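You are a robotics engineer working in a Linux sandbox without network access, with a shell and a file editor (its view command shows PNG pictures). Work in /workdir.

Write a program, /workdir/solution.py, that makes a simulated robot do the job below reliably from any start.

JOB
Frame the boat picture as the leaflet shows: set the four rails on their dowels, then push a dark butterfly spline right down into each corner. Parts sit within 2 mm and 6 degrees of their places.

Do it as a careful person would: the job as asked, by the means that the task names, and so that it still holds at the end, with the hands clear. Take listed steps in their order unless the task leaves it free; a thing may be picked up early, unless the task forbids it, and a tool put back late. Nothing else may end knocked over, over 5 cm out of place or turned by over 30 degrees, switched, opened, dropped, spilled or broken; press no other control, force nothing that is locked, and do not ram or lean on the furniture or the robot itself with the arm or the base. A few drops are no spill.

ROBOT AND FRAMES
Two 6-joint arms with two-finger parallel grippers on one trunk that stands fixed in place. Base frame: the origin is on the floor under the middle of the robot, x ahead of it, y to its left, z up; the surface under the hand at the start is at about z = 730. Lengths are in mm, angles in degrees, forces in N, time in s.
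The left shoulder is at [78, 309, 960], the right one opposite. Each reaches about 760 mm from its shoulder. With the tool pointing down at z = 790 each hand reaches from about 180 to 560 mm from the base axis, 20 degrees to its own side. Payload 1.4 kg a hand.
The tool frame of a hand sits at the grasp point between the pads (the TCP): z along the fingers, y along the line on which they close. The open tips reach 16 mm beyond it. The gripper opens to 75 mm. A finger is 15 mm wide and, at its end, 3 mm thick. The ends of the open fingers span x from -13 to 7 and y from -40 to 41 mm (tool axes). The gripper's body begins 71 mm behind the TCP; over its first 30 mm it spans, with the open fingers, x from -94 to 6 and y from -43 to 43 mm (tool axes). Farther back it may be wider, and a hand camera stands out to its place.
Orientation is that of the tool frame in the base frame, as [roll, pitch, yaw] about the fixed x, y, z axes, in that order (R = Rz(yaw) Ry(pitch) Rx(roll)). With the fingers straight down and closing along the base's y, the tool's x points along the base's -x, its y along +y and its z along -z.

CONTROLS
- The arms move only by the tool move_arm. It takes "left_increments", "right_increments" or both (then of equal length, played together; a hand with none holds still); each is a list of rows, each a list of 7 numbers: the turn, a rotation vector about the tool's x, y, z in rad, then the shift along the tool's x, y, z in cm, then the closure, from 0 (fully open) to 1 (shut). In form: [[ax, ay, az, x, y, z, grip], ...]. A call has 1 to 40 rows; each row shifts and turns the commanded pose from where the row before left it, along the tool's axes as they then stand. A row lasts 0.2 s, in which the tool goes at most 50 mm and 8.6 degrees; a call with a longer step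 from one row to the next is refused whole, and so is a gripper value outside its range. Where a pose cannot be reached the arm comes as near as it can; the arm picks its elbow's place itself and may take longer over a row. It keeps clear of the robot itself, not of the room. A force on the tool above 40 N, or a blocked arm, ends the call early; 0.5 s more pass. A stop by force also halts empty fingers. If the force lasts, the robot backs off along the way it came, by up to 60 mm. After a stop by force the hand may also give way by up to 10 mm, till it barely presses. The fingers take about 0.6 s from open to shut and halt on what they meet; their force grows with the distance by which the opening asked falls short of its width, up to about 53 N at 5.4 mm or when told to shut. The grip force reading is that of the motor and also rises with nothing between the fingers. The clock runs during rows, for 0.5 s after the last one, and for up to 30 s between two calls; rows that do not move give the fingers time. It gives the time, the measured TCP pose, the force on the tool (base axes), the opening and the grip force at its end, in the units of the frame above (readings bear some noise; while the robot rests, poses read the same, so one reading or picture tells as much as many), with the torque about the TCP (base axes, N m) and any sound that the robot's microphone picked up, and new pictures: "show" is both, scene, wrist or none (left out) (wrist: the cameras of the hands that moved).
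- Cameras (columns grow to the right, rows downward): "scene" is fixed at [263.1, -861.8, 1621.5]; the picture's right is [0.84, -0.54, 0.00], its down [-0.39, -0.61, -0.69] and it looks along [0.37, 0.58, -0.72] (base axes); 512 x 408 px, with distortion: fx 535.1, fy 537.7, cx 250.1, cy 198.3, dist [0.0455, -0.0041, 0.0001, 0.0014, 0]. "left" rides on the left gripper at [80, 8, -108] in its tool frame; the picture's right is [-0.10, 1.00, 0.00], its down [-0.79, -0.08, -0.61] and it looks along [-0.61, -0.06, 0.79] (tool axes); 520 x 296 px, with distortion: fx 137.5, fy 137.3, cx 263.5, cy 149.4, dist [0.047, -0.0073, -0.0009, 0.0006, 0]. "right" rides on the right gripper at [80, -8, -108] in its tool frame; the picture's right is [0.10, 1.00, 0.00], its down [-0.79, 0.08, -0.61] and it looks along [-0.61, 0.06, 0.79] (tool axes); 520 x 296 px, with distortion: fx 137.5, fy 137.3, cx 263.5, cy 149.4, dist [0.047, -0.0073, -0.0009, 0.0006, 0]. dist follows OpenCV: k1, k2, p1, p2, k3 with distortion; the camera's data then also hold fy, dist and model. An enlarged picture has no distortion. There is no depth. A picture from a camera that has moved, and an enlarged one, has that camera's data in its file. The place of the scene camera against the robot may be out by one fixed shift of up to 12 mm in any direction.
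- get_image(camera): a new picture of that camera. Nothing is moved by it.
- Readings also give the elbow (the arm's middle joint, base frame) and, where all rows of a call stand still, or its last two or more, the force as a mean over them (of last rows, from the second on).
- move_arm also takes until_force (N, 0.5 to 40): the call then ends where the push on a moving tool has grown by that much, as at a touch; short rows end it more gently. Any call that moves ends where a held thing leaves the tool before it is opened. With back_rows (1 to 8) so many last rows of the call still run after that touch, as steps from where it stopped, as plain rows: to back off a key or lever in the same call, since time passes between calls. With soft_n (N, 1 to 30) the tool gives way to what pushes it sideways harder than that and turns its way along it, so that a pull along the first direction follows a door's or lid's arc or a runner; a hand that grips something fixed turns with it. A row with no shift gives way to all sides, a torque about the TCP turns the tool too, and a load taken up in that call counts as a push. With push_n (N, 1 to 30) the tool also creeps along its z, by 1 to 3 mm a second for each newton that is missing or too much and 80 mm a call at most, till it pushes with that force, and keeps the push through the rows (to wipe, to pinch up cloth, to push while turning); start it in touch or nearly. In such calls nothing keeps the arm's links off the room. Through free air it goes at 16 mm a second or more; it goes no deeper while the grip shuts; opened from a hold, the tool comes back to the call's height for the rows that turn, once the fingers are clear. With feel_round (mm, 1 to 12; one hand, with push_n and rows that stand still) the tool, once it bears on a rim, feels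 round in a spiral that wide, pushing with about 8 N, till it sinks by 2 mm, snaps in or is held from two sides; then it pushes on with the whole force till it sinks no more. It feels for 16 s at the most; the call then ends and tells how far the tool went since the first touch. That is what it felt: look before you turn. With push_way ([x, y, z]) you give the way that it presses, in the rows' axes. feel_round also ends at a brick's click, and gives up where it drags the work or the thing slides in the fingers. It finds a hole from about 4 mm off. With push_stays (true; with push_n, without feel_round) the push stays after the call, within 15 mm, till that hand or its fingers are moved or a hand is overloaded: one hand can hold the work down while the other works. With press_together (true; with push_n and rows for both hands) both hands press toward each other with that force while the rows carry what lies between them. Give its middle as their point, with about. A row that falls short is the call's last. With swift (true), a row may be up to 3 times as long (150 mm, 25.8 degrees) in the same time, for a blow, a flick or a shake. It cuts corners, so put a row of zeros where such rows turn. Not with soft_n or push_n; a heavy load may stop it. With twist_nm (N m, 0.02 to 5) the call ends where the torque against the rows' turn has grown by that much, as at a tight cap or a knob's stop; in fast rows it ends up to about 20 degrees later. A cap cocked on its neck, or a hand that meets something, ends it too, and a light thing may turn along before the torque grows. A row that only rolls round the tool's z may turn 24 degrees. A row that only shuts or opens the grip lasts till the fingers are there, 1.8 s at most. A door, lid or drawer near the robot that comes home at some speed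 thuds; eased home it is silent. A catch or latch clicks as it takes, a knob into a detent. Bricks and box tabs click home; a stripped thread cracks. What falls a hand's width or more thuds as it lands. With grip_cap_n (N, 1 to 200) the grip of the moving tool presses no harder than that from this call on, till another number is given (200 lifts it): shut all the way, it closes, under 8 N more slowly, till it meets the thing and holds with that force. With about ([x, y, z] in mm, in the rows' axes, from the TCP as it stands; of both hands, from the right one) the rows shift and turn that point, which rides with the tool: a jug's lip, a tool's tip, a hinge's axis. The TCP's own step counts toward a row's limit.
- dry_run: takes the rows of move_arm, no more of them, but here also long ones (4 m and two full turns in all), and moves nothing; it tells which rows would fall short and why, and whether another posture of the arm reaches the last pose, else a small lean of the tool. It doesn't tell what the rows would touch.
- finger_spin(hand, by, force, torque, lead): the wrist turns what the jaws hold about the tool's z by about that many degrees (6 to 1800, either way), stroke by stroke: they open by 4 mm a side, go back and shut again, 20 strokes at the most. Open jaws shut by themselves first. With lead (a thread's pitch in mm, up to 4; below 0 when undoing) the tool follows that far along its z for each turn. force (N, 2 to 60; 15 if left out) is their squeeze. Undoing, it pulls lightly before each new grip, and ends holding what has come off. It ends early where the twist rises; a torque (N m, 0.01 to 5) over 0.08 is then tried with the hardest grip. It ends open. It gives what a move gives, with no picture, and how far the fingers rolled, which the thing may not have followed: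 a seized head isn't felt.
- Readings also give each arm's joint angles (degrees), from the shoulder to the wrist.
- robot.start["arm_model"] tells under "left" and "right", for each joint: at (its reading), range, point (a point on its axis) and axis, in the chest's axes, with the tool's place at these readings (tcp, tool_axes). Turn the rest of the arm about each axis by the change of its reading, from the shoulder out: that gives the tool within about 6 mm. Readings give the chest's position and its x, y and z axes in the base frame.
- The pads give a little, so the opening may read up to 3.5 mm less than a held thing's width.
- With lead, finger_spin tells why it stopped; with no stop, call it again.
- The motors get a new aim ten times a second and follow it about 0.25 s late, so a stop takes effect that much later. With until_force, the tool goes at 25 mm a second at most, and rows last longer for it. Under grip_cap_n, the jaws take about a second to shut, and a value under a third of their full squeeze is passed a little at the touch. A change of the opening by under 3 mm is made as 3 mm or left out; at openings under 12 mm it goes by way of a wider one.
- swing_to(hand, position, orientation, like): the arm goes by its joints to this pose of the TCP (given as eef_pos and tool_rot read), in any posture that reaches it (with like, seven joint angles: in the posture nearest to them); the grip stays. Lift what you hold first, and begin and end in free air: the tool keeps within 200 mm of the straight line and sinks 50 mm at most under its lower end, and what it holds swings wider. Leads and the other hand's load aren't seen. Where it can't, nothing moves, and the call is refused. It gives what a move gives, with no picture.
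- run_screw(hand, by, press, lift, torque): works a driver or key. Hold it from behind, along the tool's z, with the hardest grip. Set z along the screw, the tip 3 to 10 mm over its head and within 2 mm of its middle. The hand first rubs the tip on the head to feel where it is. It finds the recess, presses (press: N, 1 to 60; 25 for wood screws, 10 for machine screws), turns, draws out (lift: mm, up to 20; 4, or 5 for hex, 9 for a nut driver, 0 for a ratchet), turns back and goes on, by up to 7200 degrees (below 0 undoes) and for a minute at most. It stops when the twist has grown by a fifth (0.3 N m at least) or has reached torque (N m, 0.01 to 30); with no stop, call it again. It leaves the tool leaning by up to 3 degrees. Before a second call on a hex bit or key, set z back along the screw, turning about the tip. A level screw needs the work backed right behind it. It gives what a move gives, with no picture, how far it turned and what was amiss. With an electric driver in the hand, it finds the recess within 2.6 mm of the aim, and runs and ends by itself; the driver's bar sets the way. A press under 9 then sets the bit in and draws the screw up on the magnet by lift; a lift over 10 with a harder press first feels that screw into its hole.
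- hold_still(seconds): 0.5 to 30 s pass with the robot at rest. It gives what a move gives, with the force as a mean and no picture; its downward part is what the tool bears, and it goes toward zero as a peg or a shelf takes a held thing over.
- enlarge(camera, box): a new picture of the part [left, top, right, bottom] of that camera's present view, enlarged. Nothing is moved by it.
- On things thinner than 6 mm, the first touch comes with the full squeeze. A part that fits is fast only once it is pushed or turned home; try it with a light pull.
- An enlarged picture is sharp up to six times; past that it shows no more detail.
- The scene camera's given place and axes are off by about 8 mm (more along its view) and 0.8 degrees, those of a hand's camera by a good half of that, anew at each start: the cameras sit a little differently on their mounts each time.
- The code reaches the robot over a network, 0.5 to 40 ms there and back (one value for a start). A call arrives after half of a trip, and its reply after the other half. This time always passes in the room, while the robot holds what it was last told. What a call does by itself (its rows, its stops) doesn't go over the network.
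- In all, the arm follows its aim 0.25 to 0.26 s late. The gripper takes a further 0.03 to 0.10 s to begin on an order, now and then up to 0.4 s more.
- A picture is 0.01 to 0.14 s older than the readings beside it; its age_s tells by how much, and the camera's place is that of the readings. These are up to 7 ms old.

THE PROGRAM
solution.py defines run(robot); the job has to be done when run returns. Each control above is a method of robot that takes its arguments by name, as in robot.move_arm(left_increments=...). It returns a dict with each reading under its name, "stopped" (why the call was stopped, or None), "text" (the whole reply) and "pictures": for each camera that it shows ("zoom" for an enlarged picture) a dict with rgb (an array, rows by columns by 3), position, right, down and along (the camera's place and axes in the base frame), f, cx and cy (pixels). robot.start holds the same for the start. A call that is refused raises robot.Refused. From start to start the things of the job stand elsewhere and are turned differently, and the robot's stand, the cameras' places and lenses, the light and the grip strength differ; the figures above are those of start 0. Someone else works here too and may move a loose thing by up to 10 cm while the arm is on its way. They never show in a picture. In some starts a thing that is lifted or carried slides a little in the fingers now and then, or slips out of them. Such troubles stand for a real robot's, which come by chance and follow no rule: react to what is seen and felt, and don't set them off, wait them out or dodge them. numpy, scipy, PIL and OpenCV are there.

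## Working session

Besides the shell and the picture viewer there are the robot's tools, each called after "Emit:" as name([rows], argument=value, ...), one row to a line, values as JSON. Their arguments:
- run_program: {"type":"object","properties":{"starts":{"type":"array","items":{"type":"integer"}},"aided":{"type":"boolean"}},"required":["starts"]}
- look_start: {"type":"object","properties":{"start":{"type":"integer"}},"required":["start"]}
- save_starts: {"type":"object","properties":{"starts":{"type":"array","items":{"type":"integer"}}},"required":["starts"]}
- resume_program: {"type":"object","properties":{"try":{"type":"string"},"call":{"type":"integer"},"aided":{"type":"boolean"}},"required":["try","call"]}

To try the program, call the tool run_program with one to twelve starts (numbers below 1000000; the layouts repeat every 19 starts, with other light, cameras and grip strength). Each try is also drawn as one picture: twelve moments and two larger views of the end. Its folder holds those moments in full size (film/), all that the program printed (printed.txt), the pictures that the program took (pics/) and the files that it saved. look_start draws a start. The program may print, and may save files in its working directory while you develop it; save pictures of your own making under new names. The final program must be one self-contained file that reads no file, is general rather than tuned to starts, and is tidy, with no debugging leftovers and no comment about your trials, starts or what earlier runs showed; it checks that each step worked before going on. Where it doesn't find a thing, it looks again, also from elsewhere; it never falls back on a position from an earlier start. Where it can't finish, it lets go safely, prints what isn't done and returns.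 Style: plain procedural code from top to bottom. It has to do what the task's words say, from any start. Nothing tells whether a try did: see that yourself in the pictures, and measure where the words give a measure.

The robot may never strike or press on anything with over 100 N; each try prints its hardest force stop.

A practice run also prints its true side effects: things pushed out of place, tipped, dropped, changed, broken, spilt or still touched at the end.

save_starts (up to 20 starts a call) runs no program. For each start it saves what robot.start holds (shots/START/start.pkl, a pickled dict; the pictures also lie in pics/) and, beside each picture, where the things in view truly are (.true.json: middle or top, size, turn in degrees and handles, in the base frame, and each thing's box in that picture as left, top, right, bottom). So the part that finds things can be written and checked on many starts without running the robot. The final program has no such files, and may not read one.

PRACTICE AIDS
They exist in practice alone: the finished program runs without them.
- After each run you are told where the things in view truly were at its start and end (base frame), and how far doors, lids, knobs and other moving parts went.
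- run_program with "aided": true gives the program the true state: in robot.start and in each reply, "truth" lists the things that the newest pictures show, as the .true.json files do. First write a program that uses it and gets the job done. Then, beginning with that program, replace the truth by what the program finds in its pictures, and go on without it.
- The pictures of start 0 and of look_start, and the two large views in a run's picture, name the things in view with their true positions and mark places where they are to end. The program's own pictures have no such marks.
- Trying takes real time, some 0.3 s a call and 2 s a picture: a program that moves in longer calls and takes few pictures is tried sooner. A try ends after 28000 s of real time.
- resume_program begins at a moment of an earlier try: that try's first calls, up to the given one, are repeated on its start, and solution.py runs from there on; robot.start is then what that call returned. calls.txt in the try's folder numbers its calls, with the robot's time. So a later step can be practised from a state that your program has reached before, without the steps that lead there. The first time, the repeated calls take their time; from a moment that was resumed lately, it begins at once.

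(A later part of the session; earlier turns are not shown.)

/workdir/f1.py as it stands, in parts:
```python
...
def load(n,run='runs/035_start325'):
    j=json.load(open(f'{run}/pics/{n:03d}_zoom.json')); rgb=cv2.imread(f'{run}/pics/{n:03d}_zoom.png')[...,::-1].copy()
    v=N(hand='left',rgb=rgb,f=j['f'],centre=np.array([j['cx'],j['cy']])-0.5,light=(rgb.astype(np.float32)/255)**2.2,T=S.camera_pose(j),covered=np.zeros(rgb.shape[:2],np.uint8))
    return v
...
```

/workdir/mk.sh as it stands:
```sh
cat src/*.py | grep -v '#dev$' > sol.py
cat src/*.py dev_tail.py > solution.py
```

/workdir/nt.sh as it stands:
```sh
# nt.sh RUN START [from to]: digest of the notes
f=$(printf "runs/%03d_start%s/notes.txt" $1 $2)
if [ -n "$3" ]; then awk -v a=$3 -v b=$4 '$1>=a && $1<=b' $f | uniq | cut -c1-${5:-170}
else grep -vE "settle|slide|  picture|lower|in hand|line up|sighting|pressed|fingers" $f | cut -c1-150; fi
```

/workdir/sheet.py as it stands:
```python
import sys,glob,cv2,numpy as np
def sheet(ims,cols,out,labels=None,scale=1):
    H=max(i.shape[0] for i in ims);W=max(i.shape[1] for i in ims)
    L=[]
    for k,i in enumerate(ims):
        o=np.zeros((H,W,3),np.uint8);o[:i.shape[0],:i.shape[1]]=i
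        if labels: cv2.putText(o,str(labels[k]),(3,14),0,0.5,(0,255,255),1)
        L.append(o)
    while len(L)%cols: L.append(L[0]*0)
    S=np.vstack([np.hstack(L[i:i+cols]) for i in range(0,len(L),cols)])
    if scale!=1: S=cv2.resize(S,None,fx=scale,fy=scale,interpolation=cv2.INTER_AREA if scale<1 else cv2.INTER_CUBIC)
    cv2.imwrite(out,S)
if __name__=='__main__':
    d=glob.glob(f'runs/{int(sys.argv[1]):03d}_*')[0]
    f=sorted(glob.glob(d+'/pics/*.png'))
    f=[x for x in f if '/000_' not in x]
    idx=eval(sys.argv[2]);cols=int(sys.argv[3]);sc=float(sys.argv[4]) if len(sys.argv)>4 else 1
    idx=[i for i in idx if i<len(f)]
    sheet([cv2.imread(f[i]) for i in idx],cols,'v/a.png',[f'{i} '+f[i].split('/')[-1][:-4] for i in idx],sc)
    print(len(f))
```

Emit:
run_program(starts=[390,391,392,393,394,395,396,397])

```text
start 390: the program ran to its end; ended at 857 s after 710 calls; force stops 0; side effects: none; picture: runs/052_start390/film.png
truly, at the start (base frame, mm): boat picture middle [533.0, 29.0, 744.0], turned 154.0 degrees; long rail middle [669.0, 407.0, 746.0], turned 51.0 degrees; short rail middle [554.0, 322.0, 746.0], turned -86.0 degrees; butterfly spline middle [460.0, 413.0, 751.0], turned 161.0 degrees; butterfly spline middle [472.0, 286.0, 751.0], turned -36.0 degrees; long rail middle [655.0, -287.0, 746.0], turned -70.0 degrees; short rail middle [547.0, -247.0, 746.0], turned 93.0 degrees; butterfly spline middle [412.0, -140.0, 741.0], turned 84.0 degrees; butterfly spline middle [472.0, -277.0, 751.0], turned -5.0 degrees; left rail board middle [548.0, 332.0, 734.0], turned -89.0 degrees; right rail board middle [542.0, -257.0, 734.0], turned -90.0 degrees
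truly, at the end (base frame, mm): boat picture middle [371.0, 5.0, 744.0], turned -175.0 degrees; long rail middle [365.0, 82.0, 751.0], turned -175.0 degrees; short rail middle [467.0, 14.0, 751.0], turned 95.0 degrees; butterfly spline middle [272.0, 71.0, 756.0], turned 50.0 degrees; butterfly spline middle [458.0, 87.0, 756.0], turned -40.0 degrees; long rail middle [378.0, -71.0, 751.0], turned 5.0 degrees; short rail middle [276.0, -3.0, 751.0], turned -85.0 degrees; butterfly spline middle [471.0, -60.0, 756.0], turned -130.0 degrees; butterfly spline middle [285.0, -76.0, 756.0], turned -40.0 degrees; left rail board middle [548.0, 332.0, 734.0], turned -89.0 degrees; right rail board middle [542.0, -257.0, 734.0], turned -90.0 degrees
The picture is framed.
calls 711 cpu 44 t 857.2

start 391: the program ran to its end; ended at 974 s after 811 calls; force stops 0; side effects: none; picture: runs/052_start391/film.png
truly, at the start (base frame, mm): boat picture middle [630.0, 65.0, 744.0], turned 17.0 degrees; long rail middle [668.0, 417.0, 745.0], turned -64.0 degrees; short rail middle [535.0, 384.0, 746.0], turned -96.0 degrees; butterfly spline middle [464.0, 464.0, 751.0], turned 63.0 degrees; butterfly spline middle [445.0, 296.0, 751.0], turned 15.0 degrees; long rail middle [615.0, -239.0, 746.0], turned 77.0 degrees; short rail middle [531.0, -260.0, 746.0], turned 71.0 degrees; butterfly spline middle [416.0, -68.0, 741.0], turned -111.0 degrees; butterfly spline middle [464.0, -226.0, 751.0], turned -18.0 degrees; left rail board middle [531.0, 394.0, 734.0], turned -99.0 degrees; right rail board middle [537.0, -222.0, 734.0], turned -103.0 degrees
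truly, at the end (base frame, mm): boat picture middle [374.0, 32.0, 744.0], turned 3.0 degrees; long rail middle [370.0, 109.0, 751.0], turned -177.0 degrees; short rail middle [470.0, 38.0, 751.0], turned 93.0 degrees; butterfly spline middle [277.0, 100.0, 756.0], turned 48.0 degrees; butterfly spline middle [463.0, 111.0, 756.0], turned 138.0 degrees; long rail middle [379.0, -45.0, 751.0], turned 4.0 degrees; short rail middle [278.0, 26.0, 751.0], turned -87.0 degrees; butterfly spline middle [472.0, -36.0, 756.0], turned -132.0 degrees; butterfly spline middle [286.0, -48.0, 756.0], turned -41.0 degrees; left rail board middle [530.0, 393.0, 734.0], turned -99.0 degrees; right rail board middle [537.0, -222.0, 734.0], turned -103.0 degrees
The picture is framed.
calls 812 cpu 57 t 973.5

start 392: the program ran to its end; ended at 1013 s after 789 calls; force stops 0; side effects: none; picture: runs/052_start392/film.png
truly, at the start (base frame, mm): boat picture middle [612.0, -2.0, 744.0], turned -161.0 degrees; long rail middle [656.0, 335.0, 746.0], turned -90.0 degrees; short rail middle [581.0, 325.0, 746.0], turned -87.0 degrees; butterfly spline middle [511.0, 411.0, 751.0], turned -176.0 degrees; butterfly spline middle [467.0, 297.0, 751.0], turned 81.0 degrees; long rail middle [656.0, -278.0, 746.0], turned 89.0 degrees; short rail middle [575.0, -237.0, 746.0], turned 101.0 degrees; butterfly spline middle [382.0, -104.0, 742.0], turned 34.0 degrees; butterfly spline middle [410.0, -297.0, 742.0], turned -13.0 degrees; right rail board middle [576.0, -277.0, 734.0], turned -91.0 degrees; left rail board middle [576.0, 335.0, 734.0], turned -90.0 degrees
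truly, at the end (base frame, mm): boat picture middle [372.0, -10.0, 744.0], turned 169.0 degrees; long rail middle [387.0, 66.0, 751.0], turned 169.0 degrees; short rail middle [278.0, 9.0, 751.0], turned -101.0 degrees; butterfly spline middle [295.0, 81.0, 756.0], turned -146.0 degrees; long rail middle [357.0, -85.0, 751.0], turned -11.0 degrees; short rail middle [467.0, -27.0, 751.0], turned 79.0 degrees; butterfly spline middle [449.0, -99.0, 756.0], turned 34.0 degrees; butterfly spline middle [266.0, -64.0, 756.0], turned -56.0 degrees; left rail board middle [576.0, 335.0, 734.0], turned -90.0 degrees; right rail board middle [575.0, -277.0, 734.0], turned -90.0 degrees
The picture is framed.
calls 790 cpu 54 t 1013.2

start 393: the program ran to its end; ended at 813 s after 677 calls; force stops 0; side effects: none; picture: runs/052_start393/film.png
truly, at the start (base frame, mm): boat picture middle [563.0, 27.0, 744.0], turned 10.0 degrees; long rail middle [663.0, 367.0, 745.0], turned -23.0 degrees; short rail middle [538.0, 322.0, 746.0], turned -76.0 degrees; butterfly spline middle [428.0, 327.0, 751.0], turned -164.0 degrees; butterfly spline middle [455.0, 194.0, 751.0], turned -49.0 degrees; long rail middle [617.0, -268.0, 746.0], turned 77.0 degrees; short rail middle [546.0, -241.0, 746.0], turned 80.0 degrees; butterfly spline middle [460.0, -133.0, 751.0], turned 9.0 degrees; butterfly spline middle [466.0, -254.0, 751.0], turned -18.0 degrees; right rail board middle [539.0, -250.0, 734.0], turned -103.0 degrees; left rail board middle [532.0, 331.0, 734.0], turned -79.0 degrees
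truly, at the end (base frame, mm): boat picture middle [376.0, 41.0, 744.0], turned 6.0 degrees; long rail middle [367.0, 118.0, 751.0], turned -174.0 degrees; short rail middle [472.0, 52.0, 751.0], turned 97.0 degrees; butterfly spline middle [460.0, 125.0, 756.0], turned -39.0 degrees; butterfly spline middle [275.0, 105.0, 756.0], turned -129.0 degrees; long rail middle [385.0, -35.0, 751.0], turned 6.0 degrees; short rail middle [280.0, 31.0, 751.0], turned -84.0 degrees; butterfly spline middle [292.0, -42.0, 756.0], turned 142.0 degrees; butterfly spline middle [478.0, -22.0, 756.0], turned 51.0 degrees; left rail board middle [532.0, 331.0, 734.0], turned -79.0 degrees; right rail board middle [539.0, -250.0, 734.0], turned -103.0 degrees
The picture is framed.
calls 678 cpu 42 t 813.2

start 394: the program ran to its end; ended at 992 s after 832 calls; force stops 0; side effects: none; picture: runs/052_start394/film.png
truly, at the start (base frame, mm): boat picture middle [623.0, 67.0, 744.0], turned -163.0 degrees; long rail middle [659.0, 377.0, 746.0], turned -82.0 degrees; short rail middle [549.0, 347.0, 746.0], turned -93.0 degrees; butterfly spline middle [477.0, 337.0, 751.0], turned 140.0 degrees; butterfly spline middle [446.0, 250.0, 751.0], turned -98.0 degrees; long rail middle [625.0, -296.0, 746.0], turned 119.0 degrees; short rail middle [525.0, -248.0, 746.0], turned 93.0 degrees; butterfly spline middle [427.0, -180.0, 751.0], turned 97.0 degrees; butterfly spline middle [450.0, -278.0, 751.0], turned -5.0 degrees; left rail board middle [545.0, 358.0, 734.0], turned -96.0 degrees; right rail board middle [520.0, -258.0, 734.0], turned -90.0 degrees
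truly, at the end (base frame, mm): boat picture middle [383.0, 33.0, 744.0], turned -87.0 degrees; long rail middle [460.0, 37.0, 751.0], turned 93.0 degrees; short rail middle [378.0, 129.0, 751.0], turned -177.0 degrees; butterfly spline middle [452.0, 130.0, 756.0], turned 138.0 degrees; butterfly spline middle [304.0, 122.0, 756.0], turned -130.0 degrees; long rail middle [306.0, 28.0, 751.0], turned -87.0 degrees; short rail middle [389.0, -63.0, 751.0], turned 3.0 degrees; butterfly spline middle [315.0, -65.0, 756.0], turned 141.0 degrees; butterfly spline middle [463.0, -55.0, 756.0], turned -132.0 degrees; left rail board middle [545.0, 358.0, 734.0], turned -96.0 degrees; right rail board middle [520.0, -258.0, 734.0], turned -90.0 degrees
A long rail slipped out of the right hand.
The picture is framed.
calls 833 cpu 53 t 991.9

start 395: the program ran to its end; ended at 966 s after 773 calls; force stops 0; side effects: none; picture: runs/052_start395/film.png
truly, at the start (base frame, mm): boat picture middle [634.0, -48.0, 744.0], turned 35.0 degrees; long rail middle [641.0, 323.0, 746.0], turned -69.0 degrees; short rail middle [575.0, 287.0, 746.0], turned -66.0 degrees; butterfly spline middle [467.0, 367.0, 751.0], turned -121.0 degrees; butterfly spline middle [477.0, 227.0, 751.0], turned 51.0 degrees; long rail middle [642.0, -378.0, 746.0], turned 81.0 degrees; short rail middle [570.0, -356.0, 746.0], turned 84.0 degrees; butterfly spline middle [417.0, -200.0, 742.0], turned 175.0 degrees; butterfly spline middle [345.0, -322.0, 742.0], turned -104.0 degrees; left rail board middle [566.0, 294.0, 734.0], turned -69.0 degrees; right rail board middle [563.0, -365.0, 734.0], turned -99.0 degrees
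truly, at the end (base frame, mm): boat picture middle [380.0, -28.0, 744.0], turned 84.0 degrees; long rail middle [304.0, -19.0, 751.0], turned -96.0 degrees; short rail middle [391.0, 68.0, 751.0], turned 174.0 degrees; butterfly spline middle [317.0, 73.0, 756.0], turned -141.0 degrees; butterfly spline middle [464.0, 57.0, 756.0], turned 129.0 degrees; long rail middle [457.0, -36.0, 751.0], turned 84.0 degrees; short rail middle [370.0, -123.0, 751.0], turned -6.0 degrees; butterfly spline middle [444.0, -128.0, 756.0], turned 38.0 degrees; butterfly spline middle [296.0, -111.0, 756.0], turned -51.0 degrees; right rail board middle [563.0, -365.0, 734.0], turned -99.0 degrees; left rail board middle [566.0, 294.0, 734.0], turned -69.0 degrees
The picture is framed.
calls 774 cpu 52 t 965.9

start 396: the program ran to its end; ended at 1084 s after 983 calls; force stops 0; side effects: none; picture: runs/052_start396/film.png
truly, at the start (base frame, mm): boat picture middle [625.0, 35.0, 744.0], turned -16.0 degrees; long rail middle [648.0, 341.0, 746.0], turned 76.0 degrees; short rail middle [587.0, 305.0, 746.0], turned -96.0 degrees; butterfly spline middle [451.0, 399.0, 741.0], turned -88.0 degrees; butterfly spline middle [483.0, 241.0, 751.0], turned 77.0 degrees; long rail middle [678.0, -290.0, 746.0], turned 90.0 degrees; short rail middle [554.0, -227.0, 746.0], turned -19.0 degrees; butterfly spline middle [372.0, -156.0, 742.0], turned 86.0 degrees; butterfly spline middle [528.0, -310.0, 751.0], turned -5.0 degrees; right rail board middle [598.0, -290.0, 734.0], turned -90.0 degrees; left rail board middle [583.0, 315.0, 734.0], turned -99.0 degrees
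truly, at the end (base frame, mm): boat picture middle [380.0, 11.0, 744.0], turned 10.0 degrees; long rail middle [367.0, 87.0, 751.0], turned -170.0 degrees; short rail middle [475.0, 28.0, 751.0], turned 100.0 degrees; butterfly spline middle [276.0, 68.0, 756.0], turned -125.0 degrees; butterfly spline middle [459.0, 100.0, 756.0], turned 145.0 degrees; long rail middle [393.0, -65.0, 751.0], turned 10.0 degrees; short rail middle [285.0, -5.0, 751.0], turned -80.0 degrees; butterfly spline middle [301.0, -78.0, 756.0], turned 145.0 degrees; butterfly spline middle [485.0, -45.0, 756.0], turned -125.0 degrees; left rail board middle [583.0, 315.0, 734.0], turned -99.0 degrees; right rail board middle [598.0, -290.0, 734.0], turned -90.0 degrees
The picture is framed.
calls 984 cpu 86 t 1084.1

start 397: the program ran to its end; ended at 1189 s after 1149 calls; force stops 0; side effects: none; picture: runs/052_start397/film.png
truly, at the start (base frame, mm): boat picture middle [552.0, 92.0, 744.0], turned -150.0 degrees; long rail middle [628.0, 429.0, 746.0], turned -77.0 degrees; short rail middle [557.0, 402.0, 746.0], turned -74.0 degrees; butterfly spline middle [477.0, 414.0, 751.0], turned -67.0 degrees; butterfly spline middle [418.0, 248.0, 742.0], turned -178.0 degrees; long rail middle [625.0, -188.0, 746.0], turned 91.0 degrees; short rail middle [552.0, -238.0, 746.0], turned -77.0 degrees; butterfly spline middle [435.0, -176.0, 751.0], turned 26.0 degrees; butterfly spline middle [475.0, -211.0, 751.0], turned -4.0 degrees; left rail board middle [550.0, 411.0, 734.0], turned -77.0 degrees; right rail board middle [545.0, -190.0, 734.0], turned -89.0 degrees
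truly, at the end (base frame, mm): boat picture middle [371.0, 42.0, 744.0], turned -172.0 degrees; long rail middle [362.0, 119.0, 751.0], turned -173.0 degrees; short rail middle [467.0, 54.0, 751.0], turned 98.0 degrees; butterfly spline middle [454.0, 127.0, 756.0], turned -38.0 degrees; butterfly spline middle [270.0, 103.0, 756.0], turned -127.0 degrees; long rail middle [382.0, -35.0, 751.0], turned 8.0 degrees; short rail middle [276.0, 29.0, 751.0], turned -83.0 degrees; butterfly spline middle [289.0, -44.0, 756.0], turned 143.0 degrees; butterfly spline middle [474.0, -19.0, 756.0], turned 51.0 degrees; left rail board middle [550.0, 411.0, 734.0], turned -77.0 degrees; right rail board middle [545.0, -190.0, 734.0], turned -89.0 degrees
The picture is framed.
calls 1150 cpu 62 t 1189.0
```

```bash
cd /workdir; sh nt.sh 52 390 | grep -E "GONE|rake|pick|set down" | head -20; sh nt.sh 52 392 | grep -E "inspect spline" | tail -8; ls runs/052_start392/film
```

```text
154 pick left long [670.6, 402.1, 745.7] 21.5 44.0 [74.9, -0.0, -12.2, -0.0, -35.9, 0.0]
176 set down [360.0, 425.0, 737.1] 0.03
185 pick left long [359.8, 425.1, 736.4] 0.0 44.0 [-2.5, -0.0, -12.7, 0.0, 0.0, 0.0]
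225 pick right long [652.7, -292.8, 746.6] 23.0 44.0 [-0.2, -2.2, -12.9, 24.3, -15.4, -176.3]
246 set down [340.0, -425.0, 737.0] 0.0
256 pick right long [340.5, -423.1, 738.2] 0.0 44.0 [2.6, -0.0, -12.7, -0.0, -0.6, 0.0]
299 pick left short [553.7, 319.6, 745.1] 2.0 44.0 [-3.6, 0.0, -13.2, -0.0, 0.0, -0.1]
342 pick right short [543.8, -252.7, 747.1] 0.0 44.0 [-2.4, -0.0, -12.7, 0.0, 0.0, 0.0]
382 pick left spline [459.1, 410.9, 750.5] 0.0 38.0 [0.0, -2.5, -16.0, 0.0, 0.0, -90.0]
451 pick left spline [469.3, 283.5, 750.2] 0.0 38.0 [0.0, -2.5, -16.0, -0.0, -0.0, -90.0]
501 pick right spline [408.5, -145.3, 741.1] 12.0 38.0 [0.0, 11.4, -7.9, 28.0, -28.0, 86.8]
518 set down [380.0, -375.0, 742.0] 0.0
528 pick right spline [468.2, -284.5, 752.2] 0.0 38.0 [0.0, -2.5, -16.0, -0.0, -0.0, -90.0]
581 pick right spline [380.7, -374.5, 743.6] 0.0 38.0 [0.0, -2.5, -16.0, 0.0, 0.0, -90.0]
652 inspect spline 3 0.79 139 [0.68, 0.07, 0.56] [0.3, -0.2, 0.3, -0.7, -1.4, 0.0] 25.86
667 inspect spline 3 0.87 144 [0.22, -0.19, 0.18] [-0.2, -0.1, -0.0, 0.1, -1.0, -0.7] 29.33
697 inspect spline 1 0.85 152 [0.76, -0.6, -0.09] [-0.2, 0.3, -0.3, 0.8, 1.5, -0.3] 26.1
716 inspect spline 1 0.9 154 [0.59, 0.44, 0.61] [-0.0, 0.3, 0.5, 0.9, 0.5, -0.4] 29.63
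719 inspect spline 1 0.88 150 [0.64, 0.05, 0.47] [-0.0, 0.3, 0.3, 0.9, 1.2, -0.5] 28.42
726 inspect spline 3 0.89 155 [0.31, 0.06, 0.52] [-0.3, -0.1, 0.3, -0.0, -1.3, -0.8] 28.95
781 inspect spline 0 0.89 142 [0.21, 0.32, 0.4] [0.1, -0.1, 0.4, -0.3, 0.2, -0.2] 29.96
788 inspect spline 2 0.88 141 [0.31, -0.05, -0.02] [-0.3, -0.1, -0.0, -0.1, 0.1, -0.1] 28.95
00_0s.png
01_41s.png
02_78s.png
03_109s.png
04_170s.png
05_243s.png
06_336s.png
07_469s.png
08_653s.png
09_763s.png
10_892s.png
11_1013s.png
```

View /workdir/runs/052_start392/film.png

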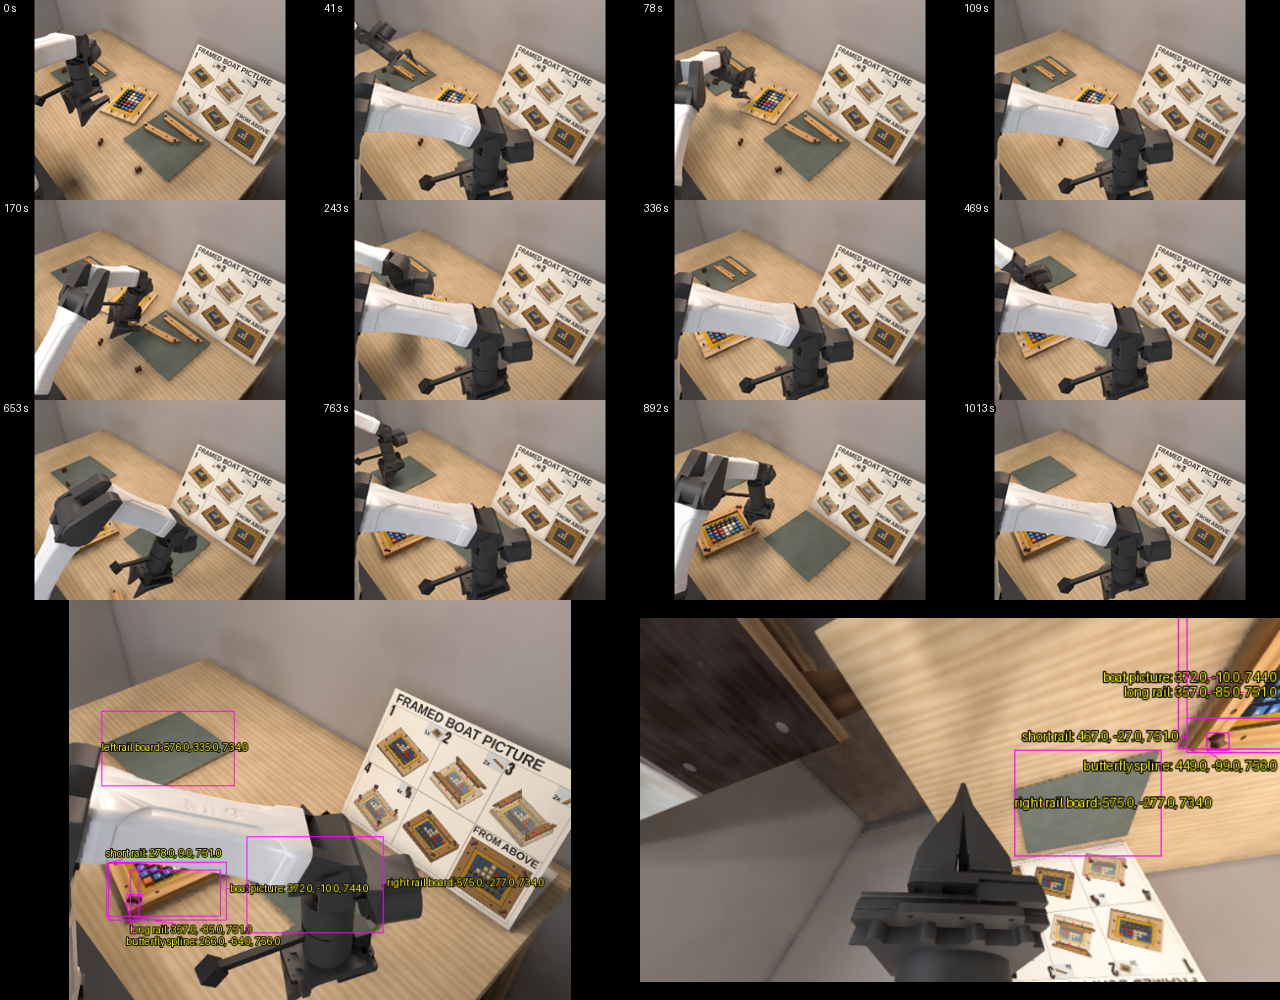

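```bash
cd /workdir && cat pic.py | head -20; python - <<'E'
import pickle,cv2,numpy as np
from sheet import sheet
L=pickle.load(open('runs/052_start392/log.pkl','rb'))
ims=[];names=[]
for i in (717,718,719,724,725,726,779,780,781,786,787,788):
    if i<len(L) and L[i][0]=='enlarge':
        ims.append(cv2.cvtColor(np.asarray(L[i][2]['pictures']['zoom']['rgb']),cv2.COLOR_RGB2BGR));names.append(str(i))
sheet(ims,4,'v/a.png',names,0.6)
E
```

```text
"""pic.py RUN START calls cols scale: pictures at those calls"""
import sys,pickle,cv2
from sheet import sheet
no,st=map(int,sys.argv[1:3]);L=pickle.load(open(f'runs/{no:03d}_start{st}/log.pkl','rb'))
C=[c for c in eval(sys.argv[3]) if c<len(L) and L[c][0]=='enlarge']
sheet([L[c][2]['pictures']['zoom']['rgb'][...,::-1] for c in C],int(sys.argv[4]),'v/a.png',C,float(sys.argv[5]) if len(sys.argv)>5 else 1)
```

View /workdir/v/a.png

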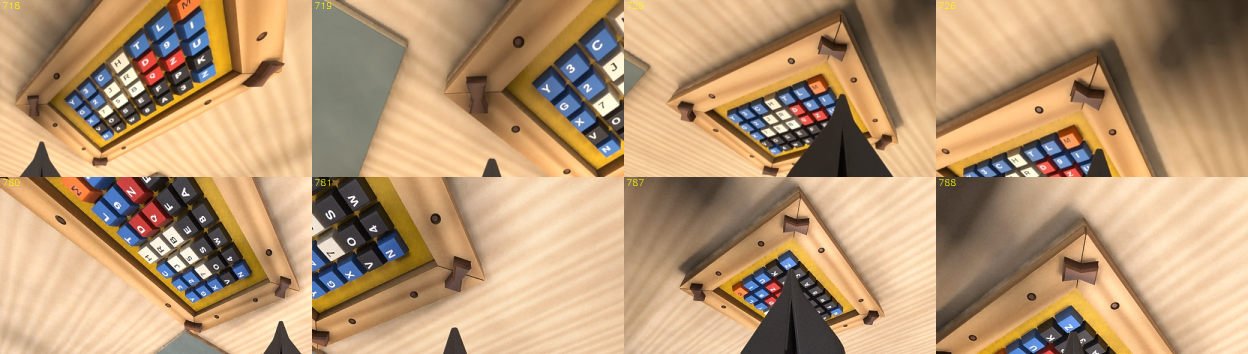

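```bash
cd /workdir && sh mk.sh && cp sol.py solution.py && cp sol.py ver/053_clean.py && grep -nE "note\(|#dev|open\(|pickle|DEG" solution.py; python -c "import solution" && tail -98 solution.py | head -80
```

```text
# ---------------------------------------------------------------- the job

PATIENCE = 3600      # seconds after which no further step is begun


def start_up(robot):
    W.__dict__.clear()
    W.robot, W.now = robot, robot.start
    W.chest = np.array(robot.start["chest position"], float)
    W.picture, W.sightings, W.place, W.misfit = None, [], 0, 0
    W.tows, W.missed_tows = 0, 0
    W.parts, W.seated, W.pushed, W.held = [], set(), set(), None
    W.fallen, W.fallen_along = None, np.zeros(3)
    W.boards, W.mistakes, W.surveys, W.surface = [], [], 0, np.zeros(MAP_SHAPE, np.float32)
    W.errors, W.unseat, W.aim, W.closure, W.mount, W.wood = {}, {}, {}, {}, {}, {}
    W.straightest = dict.fromkeys(HANDS, STRAIGHTEST)
    W.dice = np.random.default_rng(0)
    for hand in HANDS:
        set_errors(hand, np.zeros(11))
        W.aim[hand], W.closure[hand] = read_pose(hand), 0.0
        W.mount[hand] = inv(read_pose(hand)) @ camera_pose(robot.start["pictures"][hand])


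def calibrate():
    if not all(calibrate_camera(hand) for hand in HANDS):
        print("The hand cameras could not be calibrated.")
        return False
    for hand in HANDS:
        if not find_picture(hand, sight_picture):
            print("The boat picture was not found.")
            return False
        calibrate_arm(hand, 6)
    return True


def bring_picture_near(stuck):
    """Tow the picture if that helps. False if it stays where it is."""
    tolerance = -50 if stuck else 27 if W.seated else 15
    plan = plan_towing() if present_awkwardness() > tolerance and W.tows < 16 else None
    if plan is None or plan.gain < 6:
        return False
    tow_picture(plan)
    return True


def all_sit():
    """Look once more at each part in its slot."""
    def middle(slot):
        return apply(W.picture, SLOTS[slot[0]][slot[1]][:3, 3])

    return all(confirm(nearer_hand(middle(slot)), *slot, looking=False)
               for slot in sorted(W.seated, key=lambda slot: middle(slot)[1]))


def assemble():
    """Work through the leaflet's order: long rails, short rails, splines."""
    calibrated_near = False
    for _ in range(70):
        due = next((kind for kind in KINDS if open_slots(kind)), None)
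        if W.now["t"] > PATIENCE:
            return
        if due is None:
            if all_sit():
                return
        elif W.fallen is not None:
            point, W.fallen = W.fallen, None
            for way in range(5):
                search_near(point, way)
        elif not loose(due) or (lacking() and W.surveys < 2):
            if W.surveys > 7:
                return
            survey()
        else:
            strays = [part for part in W.parts if part.score and on_the_picture(part) and part.attempts < 8]
            part = min(strays or loose(due), key=lambda part: (part.attempts // 4, -part.T[1, 3]))
            if not strays and bring_picture_near(stuck=part.attempts > 4):
                continue
            if not calibrated_near:
                calibrated_near = True
```

Emit:
run_program(starts=[398,399,401,402,403,404,405,406,407,408,409,410])

```text
start 398: the program ran to its end; ended at 1016 s after 851 calls; force stops 0; side effects: none; picture: runs/053_start398/film.png
truly, at the start (base frame, mm): boat picture middle [693.0, -18.0, 744.0], turned -88.0 degrees; long rail middle [677.0, 291.0, 746.0], turned -87.0 degrees; short rail middle [567.0, 291.0, 746.0], turned -100.0 degrees; butterfly spline middle [434.0, 299.0, 742.0], turned -65.0 degrees; butterfly spline middle [485.0, 142.0, 742.0], turned 34.0 degrees; long rail middle [654.0, -383.0, 746.0], turned -118.0 degrees; short rail middle [592.0, -309.0, 746.0], turned 80.0 degrees; butterfly spline middle [498.0, -226.0, 751.0], turned -119.0 degrees; butterfly spline middle [512.0, -322.0, 751.0], turned -18.0 degrees; right rail board middle [585.0, -318.0, 734.0], turned -103.0 degrees; left rail board middle [597.0, 286.0, 734.0], turned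 -87.0 degrees
truly, at the end (base frame, mm): boat picture middle [378.0, -34.0, 744.0], turned -94.0 degrees; long rail middle [301.0, -28.0, 751.0], turned -94.0 degrees; short rail middle [385.0, 62.0, 751.0], turned 176.0 degrees; butterfly spline middle [459.0, 54.0, 756.0], turned -49.0 degrees; butterfly spline middle [311.0, 64.0, 756.0], turned -139.0 degrees; long rail middle [455.0, -39.0, 751.0], turned 86.0 degrees; short rail middle [371.0, -129.0, 751.0], turned -4.0 degrees; butterfly spline middle [445.0, -131.0, 756.0], turned -139.0 degrees; butterfly spline middle [297.0, -121.0, 756.0], turned -50.0 degrees; right rail board middle [585.0, -318.0, 734.0], turned -103.0 degrees; left rail board middle [597.0, 287.0, 734.0], turned -87.0 degrees
A short rail slipped out of the left hand.
The picture is framed.

start 399: the program ran to its end; ended at 853 s after 712 calls; force stops 0; side effects: none; picture: runs/053_start399/film.png
truly, at the start (base frame, mm): boat picture middle [614.0, -62.0, 744.0], turned -165.0 degrees; long rail middle [628.0, 230.0, 746.0], turned -90.0 degrees; short rail middle [553.0, 220.0, 746.0], turned -87.0 degrees; butterfly spline middle [478.0, 250.0, 751.0], turned -80.0 degrees; butterfly spline middle [366.0, 134.0, 742.0], turned 4.0 degrees; long rail middle [614.0, -413.0, 746.0], turned 98.0 degrees; short rail middle [541.0, -347.0, 746.0], turned 82.0 degrees; butterfly spline middle [455.0, -240.0, 751.0], turned 49.0 degrees; butterfly spline middle [458.0, -346.0, 751.0], turned -131.0 degrees; left rail board middle [548.0, 230.0, 734.0], turned -90.0 degrees; right rail board middle [534.0, -356.0, 734.0], turned -101.0 degrees
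truly, at the end (base frame, mm): boat picture middle [371.0, -15.0, 744.0], turned 170.0 degrees; long rail middle [384.0, 61.0, 751.0], turned 170.0 degrees; short rail middle [276.0, 1.0, 751.0], turned -100.0 degrees; butterfly spline middle [292.0, 74.0, 756.0], turned -145.0 degrees; butterfly spline middle [476.0, 42.0, 756.0], turned 126.0 degrees; long rail middle [358.0, -91.0, 751.0], turned -9.0 degrees; short rail middle [466.0, -31.0, 751.0], turned 80.0 degrees; butterfly spline middle [267.0, -72.0, 756.0], turned 125.0 degrees; butterfly spline middle [450.0, -103.0, 756.0], turned -145.0 degrees; right rail board middle [534.0, -356.0, 734.0], turned -101.0 degrees; left rail board middle [548.0, 230.0, 734.0], turned -90.0 degrees
The picture is framed.

start 401: the program ran to its end; ended at 1018 s after 874 calls; force stops 0; side effects: none; picture: runs/053_start401/film.png
truly, at the start (base frame, mm): boat picture middle [714.0, 91.0, 744.0], turned -84.0 degrees; long rail middle [694.0, 408.0, 745.0], turned 75.0 degrees; short rail middle [569.0, 378.0, 746.0], turned -95.0 degrees; butterfly spline middle [499.0, 419.0, 751.0], turned -88.0 degrees; butterfly spline middle [482.0, 302.0, 751.0], turned -62.0 degrees; long rail middle [646.0, -264.0, 746.0], turned -64.0 degrees; short rail middle [548.0, -194.0, 746.0], turned -88.0 degrees; butterfly spline middle [463.0, -168.0, 751.0], turned -51.0 degrees; butterfly spline middle [465.0, -217.0, 751.0], turned -75.0 degrees; left rail board middle [566.0, 389.0, 734.0], turned -98.0 degrees; right rail board middle [560.0, -217.0, 734.0], turned -93.0 degrees
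truly, at the end (base frame, mm): boat picture middle [378.0, 54.0, 744.0], turned -84.0 degrees; long rail middle [455.0, 62.0, 751.0], turned 96.0 degrees; short rail middle [369.0, 150.0, 751.0], turned -174.0 degrees; butterfly spline middle [443.0, 154.0, 756.0], turned -40.0 degrees; butterfly spline middle [295.0, 140.0, 756.0], turned -130.0 degrees; long rail middle [301.0, 47.0, 751.0], turned -84.0 degrees; short rail middle [387.0, -41.0, 751.0], turned 6.0 degrees; butterfly spline middle [313.0, -45.0, 756.0], turned -39.0 degrees; butterfly spline middle [461.0, -30.0, 756.0], turned -130.0 degrees; left rail board middle [565.0, 389.0, 734.0], turned -98.0 degrees; right rail board middle [560.0, -217.0, 734.0], turned -93.0 degrees
The picture is framed.

start 402: the program ran to its end; ended at 945 s after 761 calls; force stops 0; side effects: none; picture: runs/053_start402/film.png
truly, at the start (base frame, mm): boat picture middle [535.0, 149.0, 744.0], turned -101.0 degrees; long rail middle [659.0, 471.0, 744.0], turned -131.0 degrees; short rail middle [512.0, 447.0, 746.0], turned 77.0 degrees; butterfly spline middle [454.0, 484.0, 751.0], turned -85.0 degrees; butterfly spline middle [414.0, 396.0, 751.0], turned -91.0 degrees; long rail middle [618.0, -203.0, 746.0], turned 75.0 degrees; short rail middle [548.0, -174.0, 746.0], turned 78.0 degrees; butterfly spline middle [409.0, -4.0, 742.0], turned -44.0 degrees; butterfly spline middle [468.0, -183.0, 751.0], turned -20.0 degrees; left rail board middle [522.0, 457.0, 734.0], turned -95.0 degrees; right rail board middle [541.0, -182.0, 734.0], turned -105.0 degrees
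truly, at the end (base frame, mm): boat picture middle [371.0, 47.0, 744.0], turned -117.0 degrees; long rail middle [302.0, 82.0, 751.0], turned -117.0 degrees; short rail middle [414.0, 132.0, 751.0], turned 153.0 degrees; butterfly spline middle [347.0, 163.0, 756.0], turned -162.0 degrees; butterfly spline middle [479.0, 95.0, 756.0], turned -72.0 degrees; long rail middle [440.0, 11.0, 751.0], turned 63.0 degrees; short rail middle [327.0, -39.0, 751.0], turned -27.0 degrees; butterfly spline middle [262.0, -3.0, 756.0], turned -73.0 degrees; butterfly spline middle [395.0, -70.0, 756.0], turned 18.0 degrees; left rail board middle [522.0, 457.0, 734.0], turned -95.0 degrees; right rail board middle [541.0, -182.0, 734.0], turned -105.0 degrees
The picture is framed.

start 403: the program ran to its end; ended at 947 s after 875 calls; force stops 0; side effects: none; picture: runs/053_start403/film.png
truly, at the start (base frame, mm): boat picture middle [611.0, 88.0, 744.0], turned 10.0 degrees; long rail middle [628.0, 380.0, 746.0], turned -90.0 degrees; short rail middle [519.0, 384.0, 746.0], turned -93.0 degrees; butterfly spline middle [478.0, 400.0, 751.0], turned -80.0 degrees; butterfly spline middle [382.0, 316.0, 742.0], turned -53.0 degrees; long rail middle [625.0, -233.0, 746.0], turned 95.0 degrees; short rail middle [550.0, -230.0, 746.0], turned 98.0 degrees; butterfly spline middle [355.0, -117.0, 742.0], turned -74.0 degrees; butterfly spline middle [477.0, -265.0, 751.0], turned 0.0 degrees; left rail board middle [548.0, 380.0, 734.0], turned -90.0 degrees; right rail board middle [546.0, -240.0, 734.0], turned -85.0 degrees
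truly, at the end (base frame, mm): boat picture middle [376.0, 32.0, 744.0], turned 98.0 degrees; long rail middle [452.0, 43.0, 751.0], turned 98.0 degrees; short rail middle [362.0, 127.0, 751.0], turned -172.0 degrees; butterfly spline middle [436.0, 134.0, 756.0], turned -37.0 degrees; butterfly spline middle [289.0, 114.0, 756.0], turned -127.0 degrees; long rail middle [299.0, 21.0, 751.0], turned -82.0 degrees; short rail middle [389.0, -63.0, 751.0], turned 8.0 degrees; butterfly spline middle [315.0, -70.0, 756.0], turned -37.0 degrees; butterfly spline middle [462.0, -49.0, 756.0], turned 53.0 degrees; left rail board middle [548.0, 380.0, 734.0], turned -90.0 degrees; right rail board middle [546.0, -240.0, 734.0], turned -85.0 degrees
The picture is framed.

start 404: the program ran to its end; ended at 743 s after 656 calls; force stops 0; side effects: none; picture: runs/053_start404/film.png
truly, at the start (base frame, mm): boat picture middle [516.0, 19.0, 744.0], turned -90.0 degrees; long rail middle [646.0, 333.0, 746.0], turned 59.0 degrees; short rail middle [488.0, 391.0, 746.0], turned -173.0 degrees; butterfly spline middle [437.0, 295.0, 751.0], turned -23.0 degrees; butterfly spline middle [416.0, 203.0, 751.0], turned 46.0 degrees; long rail middle [604.0, -277.0, 746.0], turned 90.0 degrees; short rail middle [529.0, -267.0, 746.0], turned 93.0 degrees; butterfly spline middle [424.0, -181.0, 751.0], turned 69.0 degrees; butterfly spline middle [454.0, -297.0, 751.0], turned -5.0 degrees; right rail board middle [524.0, -277.0, 734.0], turned -90.0 degrees; left rail board middle [523.0, 297.0, 734.0], turned -96.0 degrees
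truly, at the end (base frame, mm): boat picture middle [390.0, -25.0, 744.0], turned -105.0 degrees; long rail middle [315.0, -5.0, 751.0], turned -105.0 degrees; short rail middle [414.0, 68.0, 751.0], turned 165.0 degrees; butterfly spline middle [342.0, 85.0, 756.0], turned -150.0 degrees; butterfly spline middle [485.0, 46.0, 756.0], turned 120.0 degrees; long rail middle [464.0, -44.0, 751.0], turned 75.0 degrees; short rail middle [365.0, -117.0, 751.0], turned -15.0 degrees; butterfly spline middle [295.0, -96.0, 756.0], turned 120.0 degrees; butterfly spline middle [437.0, -133.0, 756.0], turned -150.0 degrees; left rail board middle [523.0, 297.0, 734.0], turned -96.0 degrees; right rail board middle [523.0, -279.0, 734.0], turned -90.0 degrees
The picture is framed.

start 405: the program ran to its end; ended at 791 s after 646 calls; force stops 0; side effects: none; picture: runs/053_start405/film.png
truly, at the start (base frame, mm): boat picture middle [579.0, 69.0, 744.0], turned 80.0 degrees; long rail middle [597.0, 433.0, 746.0], turned -1.0 degrees; short rail middle [493.0, 290.0, 746.0], turned -33.0 degrees; butterfly spline middle [463.0, 388.0, 751.0], turned -79.0 degrees; butterfly spline middle [388.0, 238.0, 742.0], turned -92.0 degrees; long rail middle [629.0, -258.0, 746.0], turned 78.0 degrees; short rail middle [544.0, -257.0, 746.0], turned 77.0 degrees; butterfly spline middle [457.0, -143.0, 751.0], turned -170.0 degrees; butterfly spline middle [464.0, -266.0, 751.0], turned -21.0 degrees; right rail board middle [537.0, -265.0, 734.0], turned -106.0 degrees; left rail board middle [534.0, 370.0, 734.0], turned -89.0 degrees
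truly, at the end (base frame, mm): boat picture middle [366.0, 26.0, 744.0], turned 86.0 degrees; long rail middle [289.0, 31.0, 751.0], turned -94.0 degrees; short rail middle [372.0, 122.0, 751.0], turned 176.0 degrees; butterfly spline middle [298.0, 124.0, 756.0], turned -139.0 degrees; butterfly spline middle [446.0, 114.0, 756.0], turned -48.0 degrees; long rail middle [443.0, 21.0, 751.0], turned 86.0 degrees; short rail middle [360.0, -70.0, 751.0], turned -3.0 degrees; butterfly spline middle [286.0, -62.0, 756.0], turned -49.0 degrees; butterfly spline middle [434.0, -71.0, 756.0], turned -139.0 degrees; left rail board middle [534.0, 370.0, 734.0], turned -89.0 degrees; right rail board middle [537.0, -265.0, 734.0], turned -106.0 degrees
The picture is framed.

start 406: the program ran to its end; ended at 979 s after 810 calls; force stops 0; side effects: none; picture: runs/053_start406/film.png
truly, at the start (base frame, mm): boat picture middle [501.0, 116.0, 744.0], turned -165.0 degrees; long rail middle [604.0, 444.0, 746.0], turned 82.0 degrees; short rail middle [534.0, 393.0, 746.0], turned -77.0 degrees; butterfly spline middle [455.0, 410.0, 751.0], turned -70.0 degrees; butterfly spline middle [455.0, 315.0, 751.0], turned -141.0 degrees; long rail middle [628.0, -190.0, 746.0], turned 90.0 degrees; short rail middle [558.0, -202.0, 746.0], turned -82.0 degrees; butterfly spline middle [409.0, -91.0, 736.0], turned -93.0 degrees; butterfly spline middle [479.0, -185.0, 751.0], turned 179.0 degrees; left rail board middle [528.0, 402.0, 734.0], turned -80.0 degrees; right rail board middle [548.0, -190.0, 734.0], turned -90.0 degrees
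truly, at the end (base frame, mm): boat picture middle [380.0, 38.0, 744.0], turned -174.0 degrees; long rail middle [372.0, 115.0, 751.0], turned -174.0 degrees; short rail middle [475.0, 47.0, 751.0], turned 96.0 degrees; butterfly spline middle [465.0, 120.0, 756.0], turned -39.0 degrees; butterfly spline middle [280.0, 103.0, 756.0], turned -129.0 degrees; long rail middle [388.0, -39.0, 751.0], turned 6.0 degrees; short rail middle [284.0, 28.0, 751.0], turned -84.0 degrees; butterfly spline middle [480.0, -27.0, 756.0], turned -129.0 degrees; butterfly spline middle [294.0, -45.0, 756.0], turned -38.0 degrees; left rail board middle [528.0, 402.0, 734.0], turned -80.0 degrees; right rail board middle [548.0, -190.0, 734.0], turned -90.0 degrees
A long rail slipped out of the left hand.
A short rail slipped out of the right hand.
The picture is framed.

start 407: the program ran to its end; ended at 1523 s after 1412 calls; force stops 0; side effects: none; picture: runs/053_start407/film.png
truly, at the start (base frame, mm): boat picture middle [622.0, 4.0, 744.0], turned -38.0 degrees; long rail middle [615.0, 299.0, 746.0], turned -103.0 degrees; short rail middle [532.0, 329.0, 746.0], turned 89.0 degrees; butterfly spline middle [473.0, 353.0, 751.0], turned -93.0 degrees; butterfly spline middle [423.0, 255.0, 751.0], turned 4.0 degrees; long rail middle [602.0, -362.0, 746.0], turned 60.0 degrees; short rail middle [512.0, -288.0, 746.0], turned 90.0 degrees; butterfly spline middle [425.0, -251.0, 751.0], turned -146.0 degrees; butterfly spline middle [431.0, -351.0, 751.0], turned -111.0 degrees; right rail board middle [507.0, -298.0, 734.0], turned -93.0 degrees; left rail board middle [537.0, 317.0, 734.0], turned -103.0 degrees
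truly, at the end (base frame, mm): boat picture middle [392.0, 41.0, 744.0], turned -80.0 degrees; long rail middle [468.0, 54.0, 751.0], turned 100.0 degrees; short rail middle [375.0, 136.0, 751.0], turned -171.0 degrees; butterfly spline middle [449.0, 145.0, 756.0], turned -32.0 degrees; butterfly spline middle [302.0, 121.0, 756.0], turned 55.0 degrees; long rail middle [316.0, 29.0, 751.0], turned -80.0 degrees; short rail middle [408.0, -53.0, 751.0], turned 10.0 degrees; butterfly spline middle [335.0, -63.0, 756.0], turned -37.0 degrees; butterfly spline middle [480.0, -38.0, 756.0], turned -126.0 degrees; left rail board middle [537.0, 317.0, 734.0], turned -103.0 degrees; right rail board middle [507.0, -298.0, 734.0], turned -93.0 degrees
The picture is framed.

start 408: the program ran to its end; ended at 865 s after 709 calls; force stops 0; side effects: none; picture: runs/053_start408/film.png
truly, at the start (base frame, mm): boat picture middle [610.0, 62.0, 744.0], turned -5.0 degrees; long rail middle [620.0, 342.0, 746.0], turned -84.0 degrees; short rail middle [547.0, 325.0, 746.0], turned -81.0 degrees; butterfly spline middle [473.0, 328.0, 751.0], turned -26.0 degrees; butterfly spline middle [412.0, 205.0, 736.0], turned -92.0 degrees; long rail middle [611.0, -311.0, 746.0], turned -79.0 degrees; short rail middle [506.0, -314.0, 746.0], turned 98.0 degrees; butterfly spline middle [429.0, -147.0, 751.0], turned -142.0 degrees; butterfly spline middle [445.0, -300.0, 751.0], turned -21.0 degrees; right rail board middle [521.0, -263.0, 734.0], turned -92.0 degrees; left rail board middle [541.0, 334.0, 734.0], turned -84.0 degrees
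truly, at the end (base frame, mm): boat picture middle [383.0, -9.0, 744.0], turned 18.0 degrees; long rail middle [359.0, 64.0, 751.0], turned -162.0 degrees; short rail middle [475.0, 21.0, 751.0], turned 108.0 degrees; butterfly spline middle [449.0, 90.0, 756.0], turned 154.0 degrees; butterfly spline middle [271.0, 31.0, 756.0], turned -117.0 degrees; long rail middle [407.0, -83.0, 751.0], turned 18.0 degrees; short rail middle [292.0, -40.0, 751.0], turned -71.0 degrees; butterfly spline middle [318.0, -109.0, 756.0], turned 154.0 degrees; butterfly spline middle [495.0, -51.0, 756.0], turned -116.0 degrees; left rail board middle [541.0, 334.0, 734.0], turned -84.0 degrees; right rail board middle [521.0, -263.0, 734.0], turned -92.0 degrees
The picture is framed.

start 409: the program ran to its end; ended at 867 s after 714 calls; force stops 0; side effects: none; picture: runs/053_start409/film.png
truly, at the start (base frame, mm): boat picture middle [533.0, 29.0, 744.0], turned 154.0 degrees; long rail middle [669.0, 407.0, 746.0], turned 51.0 degrees; short rail middle [554.0, 322.0, 746.0], turned -86.0 degrees; butterfly spline middle [460.0, 413.0, 751.0], turned 161.0 degrees; butterfly spline middle [472.0, 286.0, 751.0], turned -36.0 degrees; long rail middle [655.0, -287.0, 746.0], turned -70.0 degrees; short rail middle [547.0, -247.0, 746.0], turned 93.0 degrees; butterfly spline middle [412.0, -140.0, 741.0], turned 84.0 degrees; butterfly spline middle [472.0, -277.0, 751.0], turned -5.0 degrees; right rail board middle [542.0, -257.0, 734.0], turned -90.0 degrees; left rail board middle [548.0, 332.0, 734.0], turned -89.0 degrees
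truly, at the end (base frame, mm): boat picture middle [384.0, 27.0, 744.0], turned -172.0 degrees; long rail middle [373.0, 103.0, 751.0], turned -172.0 degrees; short rail middle [479.0, 40.0, 751.0], turned 98.0 degrees; butterfly spline middle [282.0, 88.0, 756.0], turned 53.0 degrees; butterfly spline middle [466.0, 113.0, 756.0], turned -37.0 degrees; long rail middle [394.0, -50.0, 751.0], turned 8.0 degrees; short rail middle [288.0, 13.0, 751.0], turned -82.0 degrees; butterfly spline middle [486.0, -33.0, 756.0], turned -127.0 degrees; butterfly spline middle [301.0, -60.0, 756.0], turned -37.0 degrees; left rail board middle [548.0, 332.0, 734.0], turned -89.0 degrees; right rail board middle [542.0, -257.0, 734.0], turned -90.0 degrees
The picture is framed.

start 410: the program ran to its end; ended at 1359 s after 1185 calls; force stops 0; side effects: none; picture: runs/053_start410/film.png
truly, at the start (base frame, mm): boat picture middle [630.0, 65.0, 744.0], turned 17.0 degrees; long rail middle [667.0, 417.0, 745.0], turned -64.0 degrees; short rail middle [535.0, 384.0, 746.0], turned -96.0 degrees; butterfly spline middle [463.0, 464.0, 751.0], turned 63.0 degrees; butterfly spline middle [444.0, 296.0, 751.0], turned 15.0 degrees; long rail middle [615.0, -239.0, 746.0], turned 77.0 degrees; short rail middle [531.0, -260.0, 746.0], turned 71.0 degrees; butterfly spline middle [416.0, -68.0, 741.0], turned -111.0 degrees; butterfly spline middle [464.0, -226.0, 751.0], turned -18.0 degrees; left rail board middle [531.0, 395.0, 734.0], turned -99.0 degrees; right rail board middle [537.0, -221.0, 734.0], turned -103.0 degrees
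truly, at the end (base frame, mm): boat picture middle [379.0, 33.0, 744.0], turned 6.0 degrees; long rail middle [370.0, 110.0, 751.0], turned -174.0 degrees; short rail middle [474.0, 44.0, 751.0], turned 96.0 degrees; butterfly spline middle [278.0, 96.0, 756.0], turned 52.0 degrees; butterfly spline middle [463.0, 117.0, 756.0], turned 141.0 degrees; long rail middle [388.0, -43.0, 751.0], turned 6.0 degrees; short rail middle [283.0, 23.0, 751.0], turned -84.0 degrees; butterfly spline middle [480.0, -30.0, 756.0], turned 51.0 degrees; butterfly spline middle [295.0, -50.0, 756.0], turned -38.0 degrees; left rail board middle [531.0, 395.0, 734.0], turned -99.0 degrees; right rail board middle [537.0, -221.0, 734.0], turned -103.0 degrees
A long rail slipped out of the left hand.
A long rail slipped out of the left hand.
The picture is framed.
```

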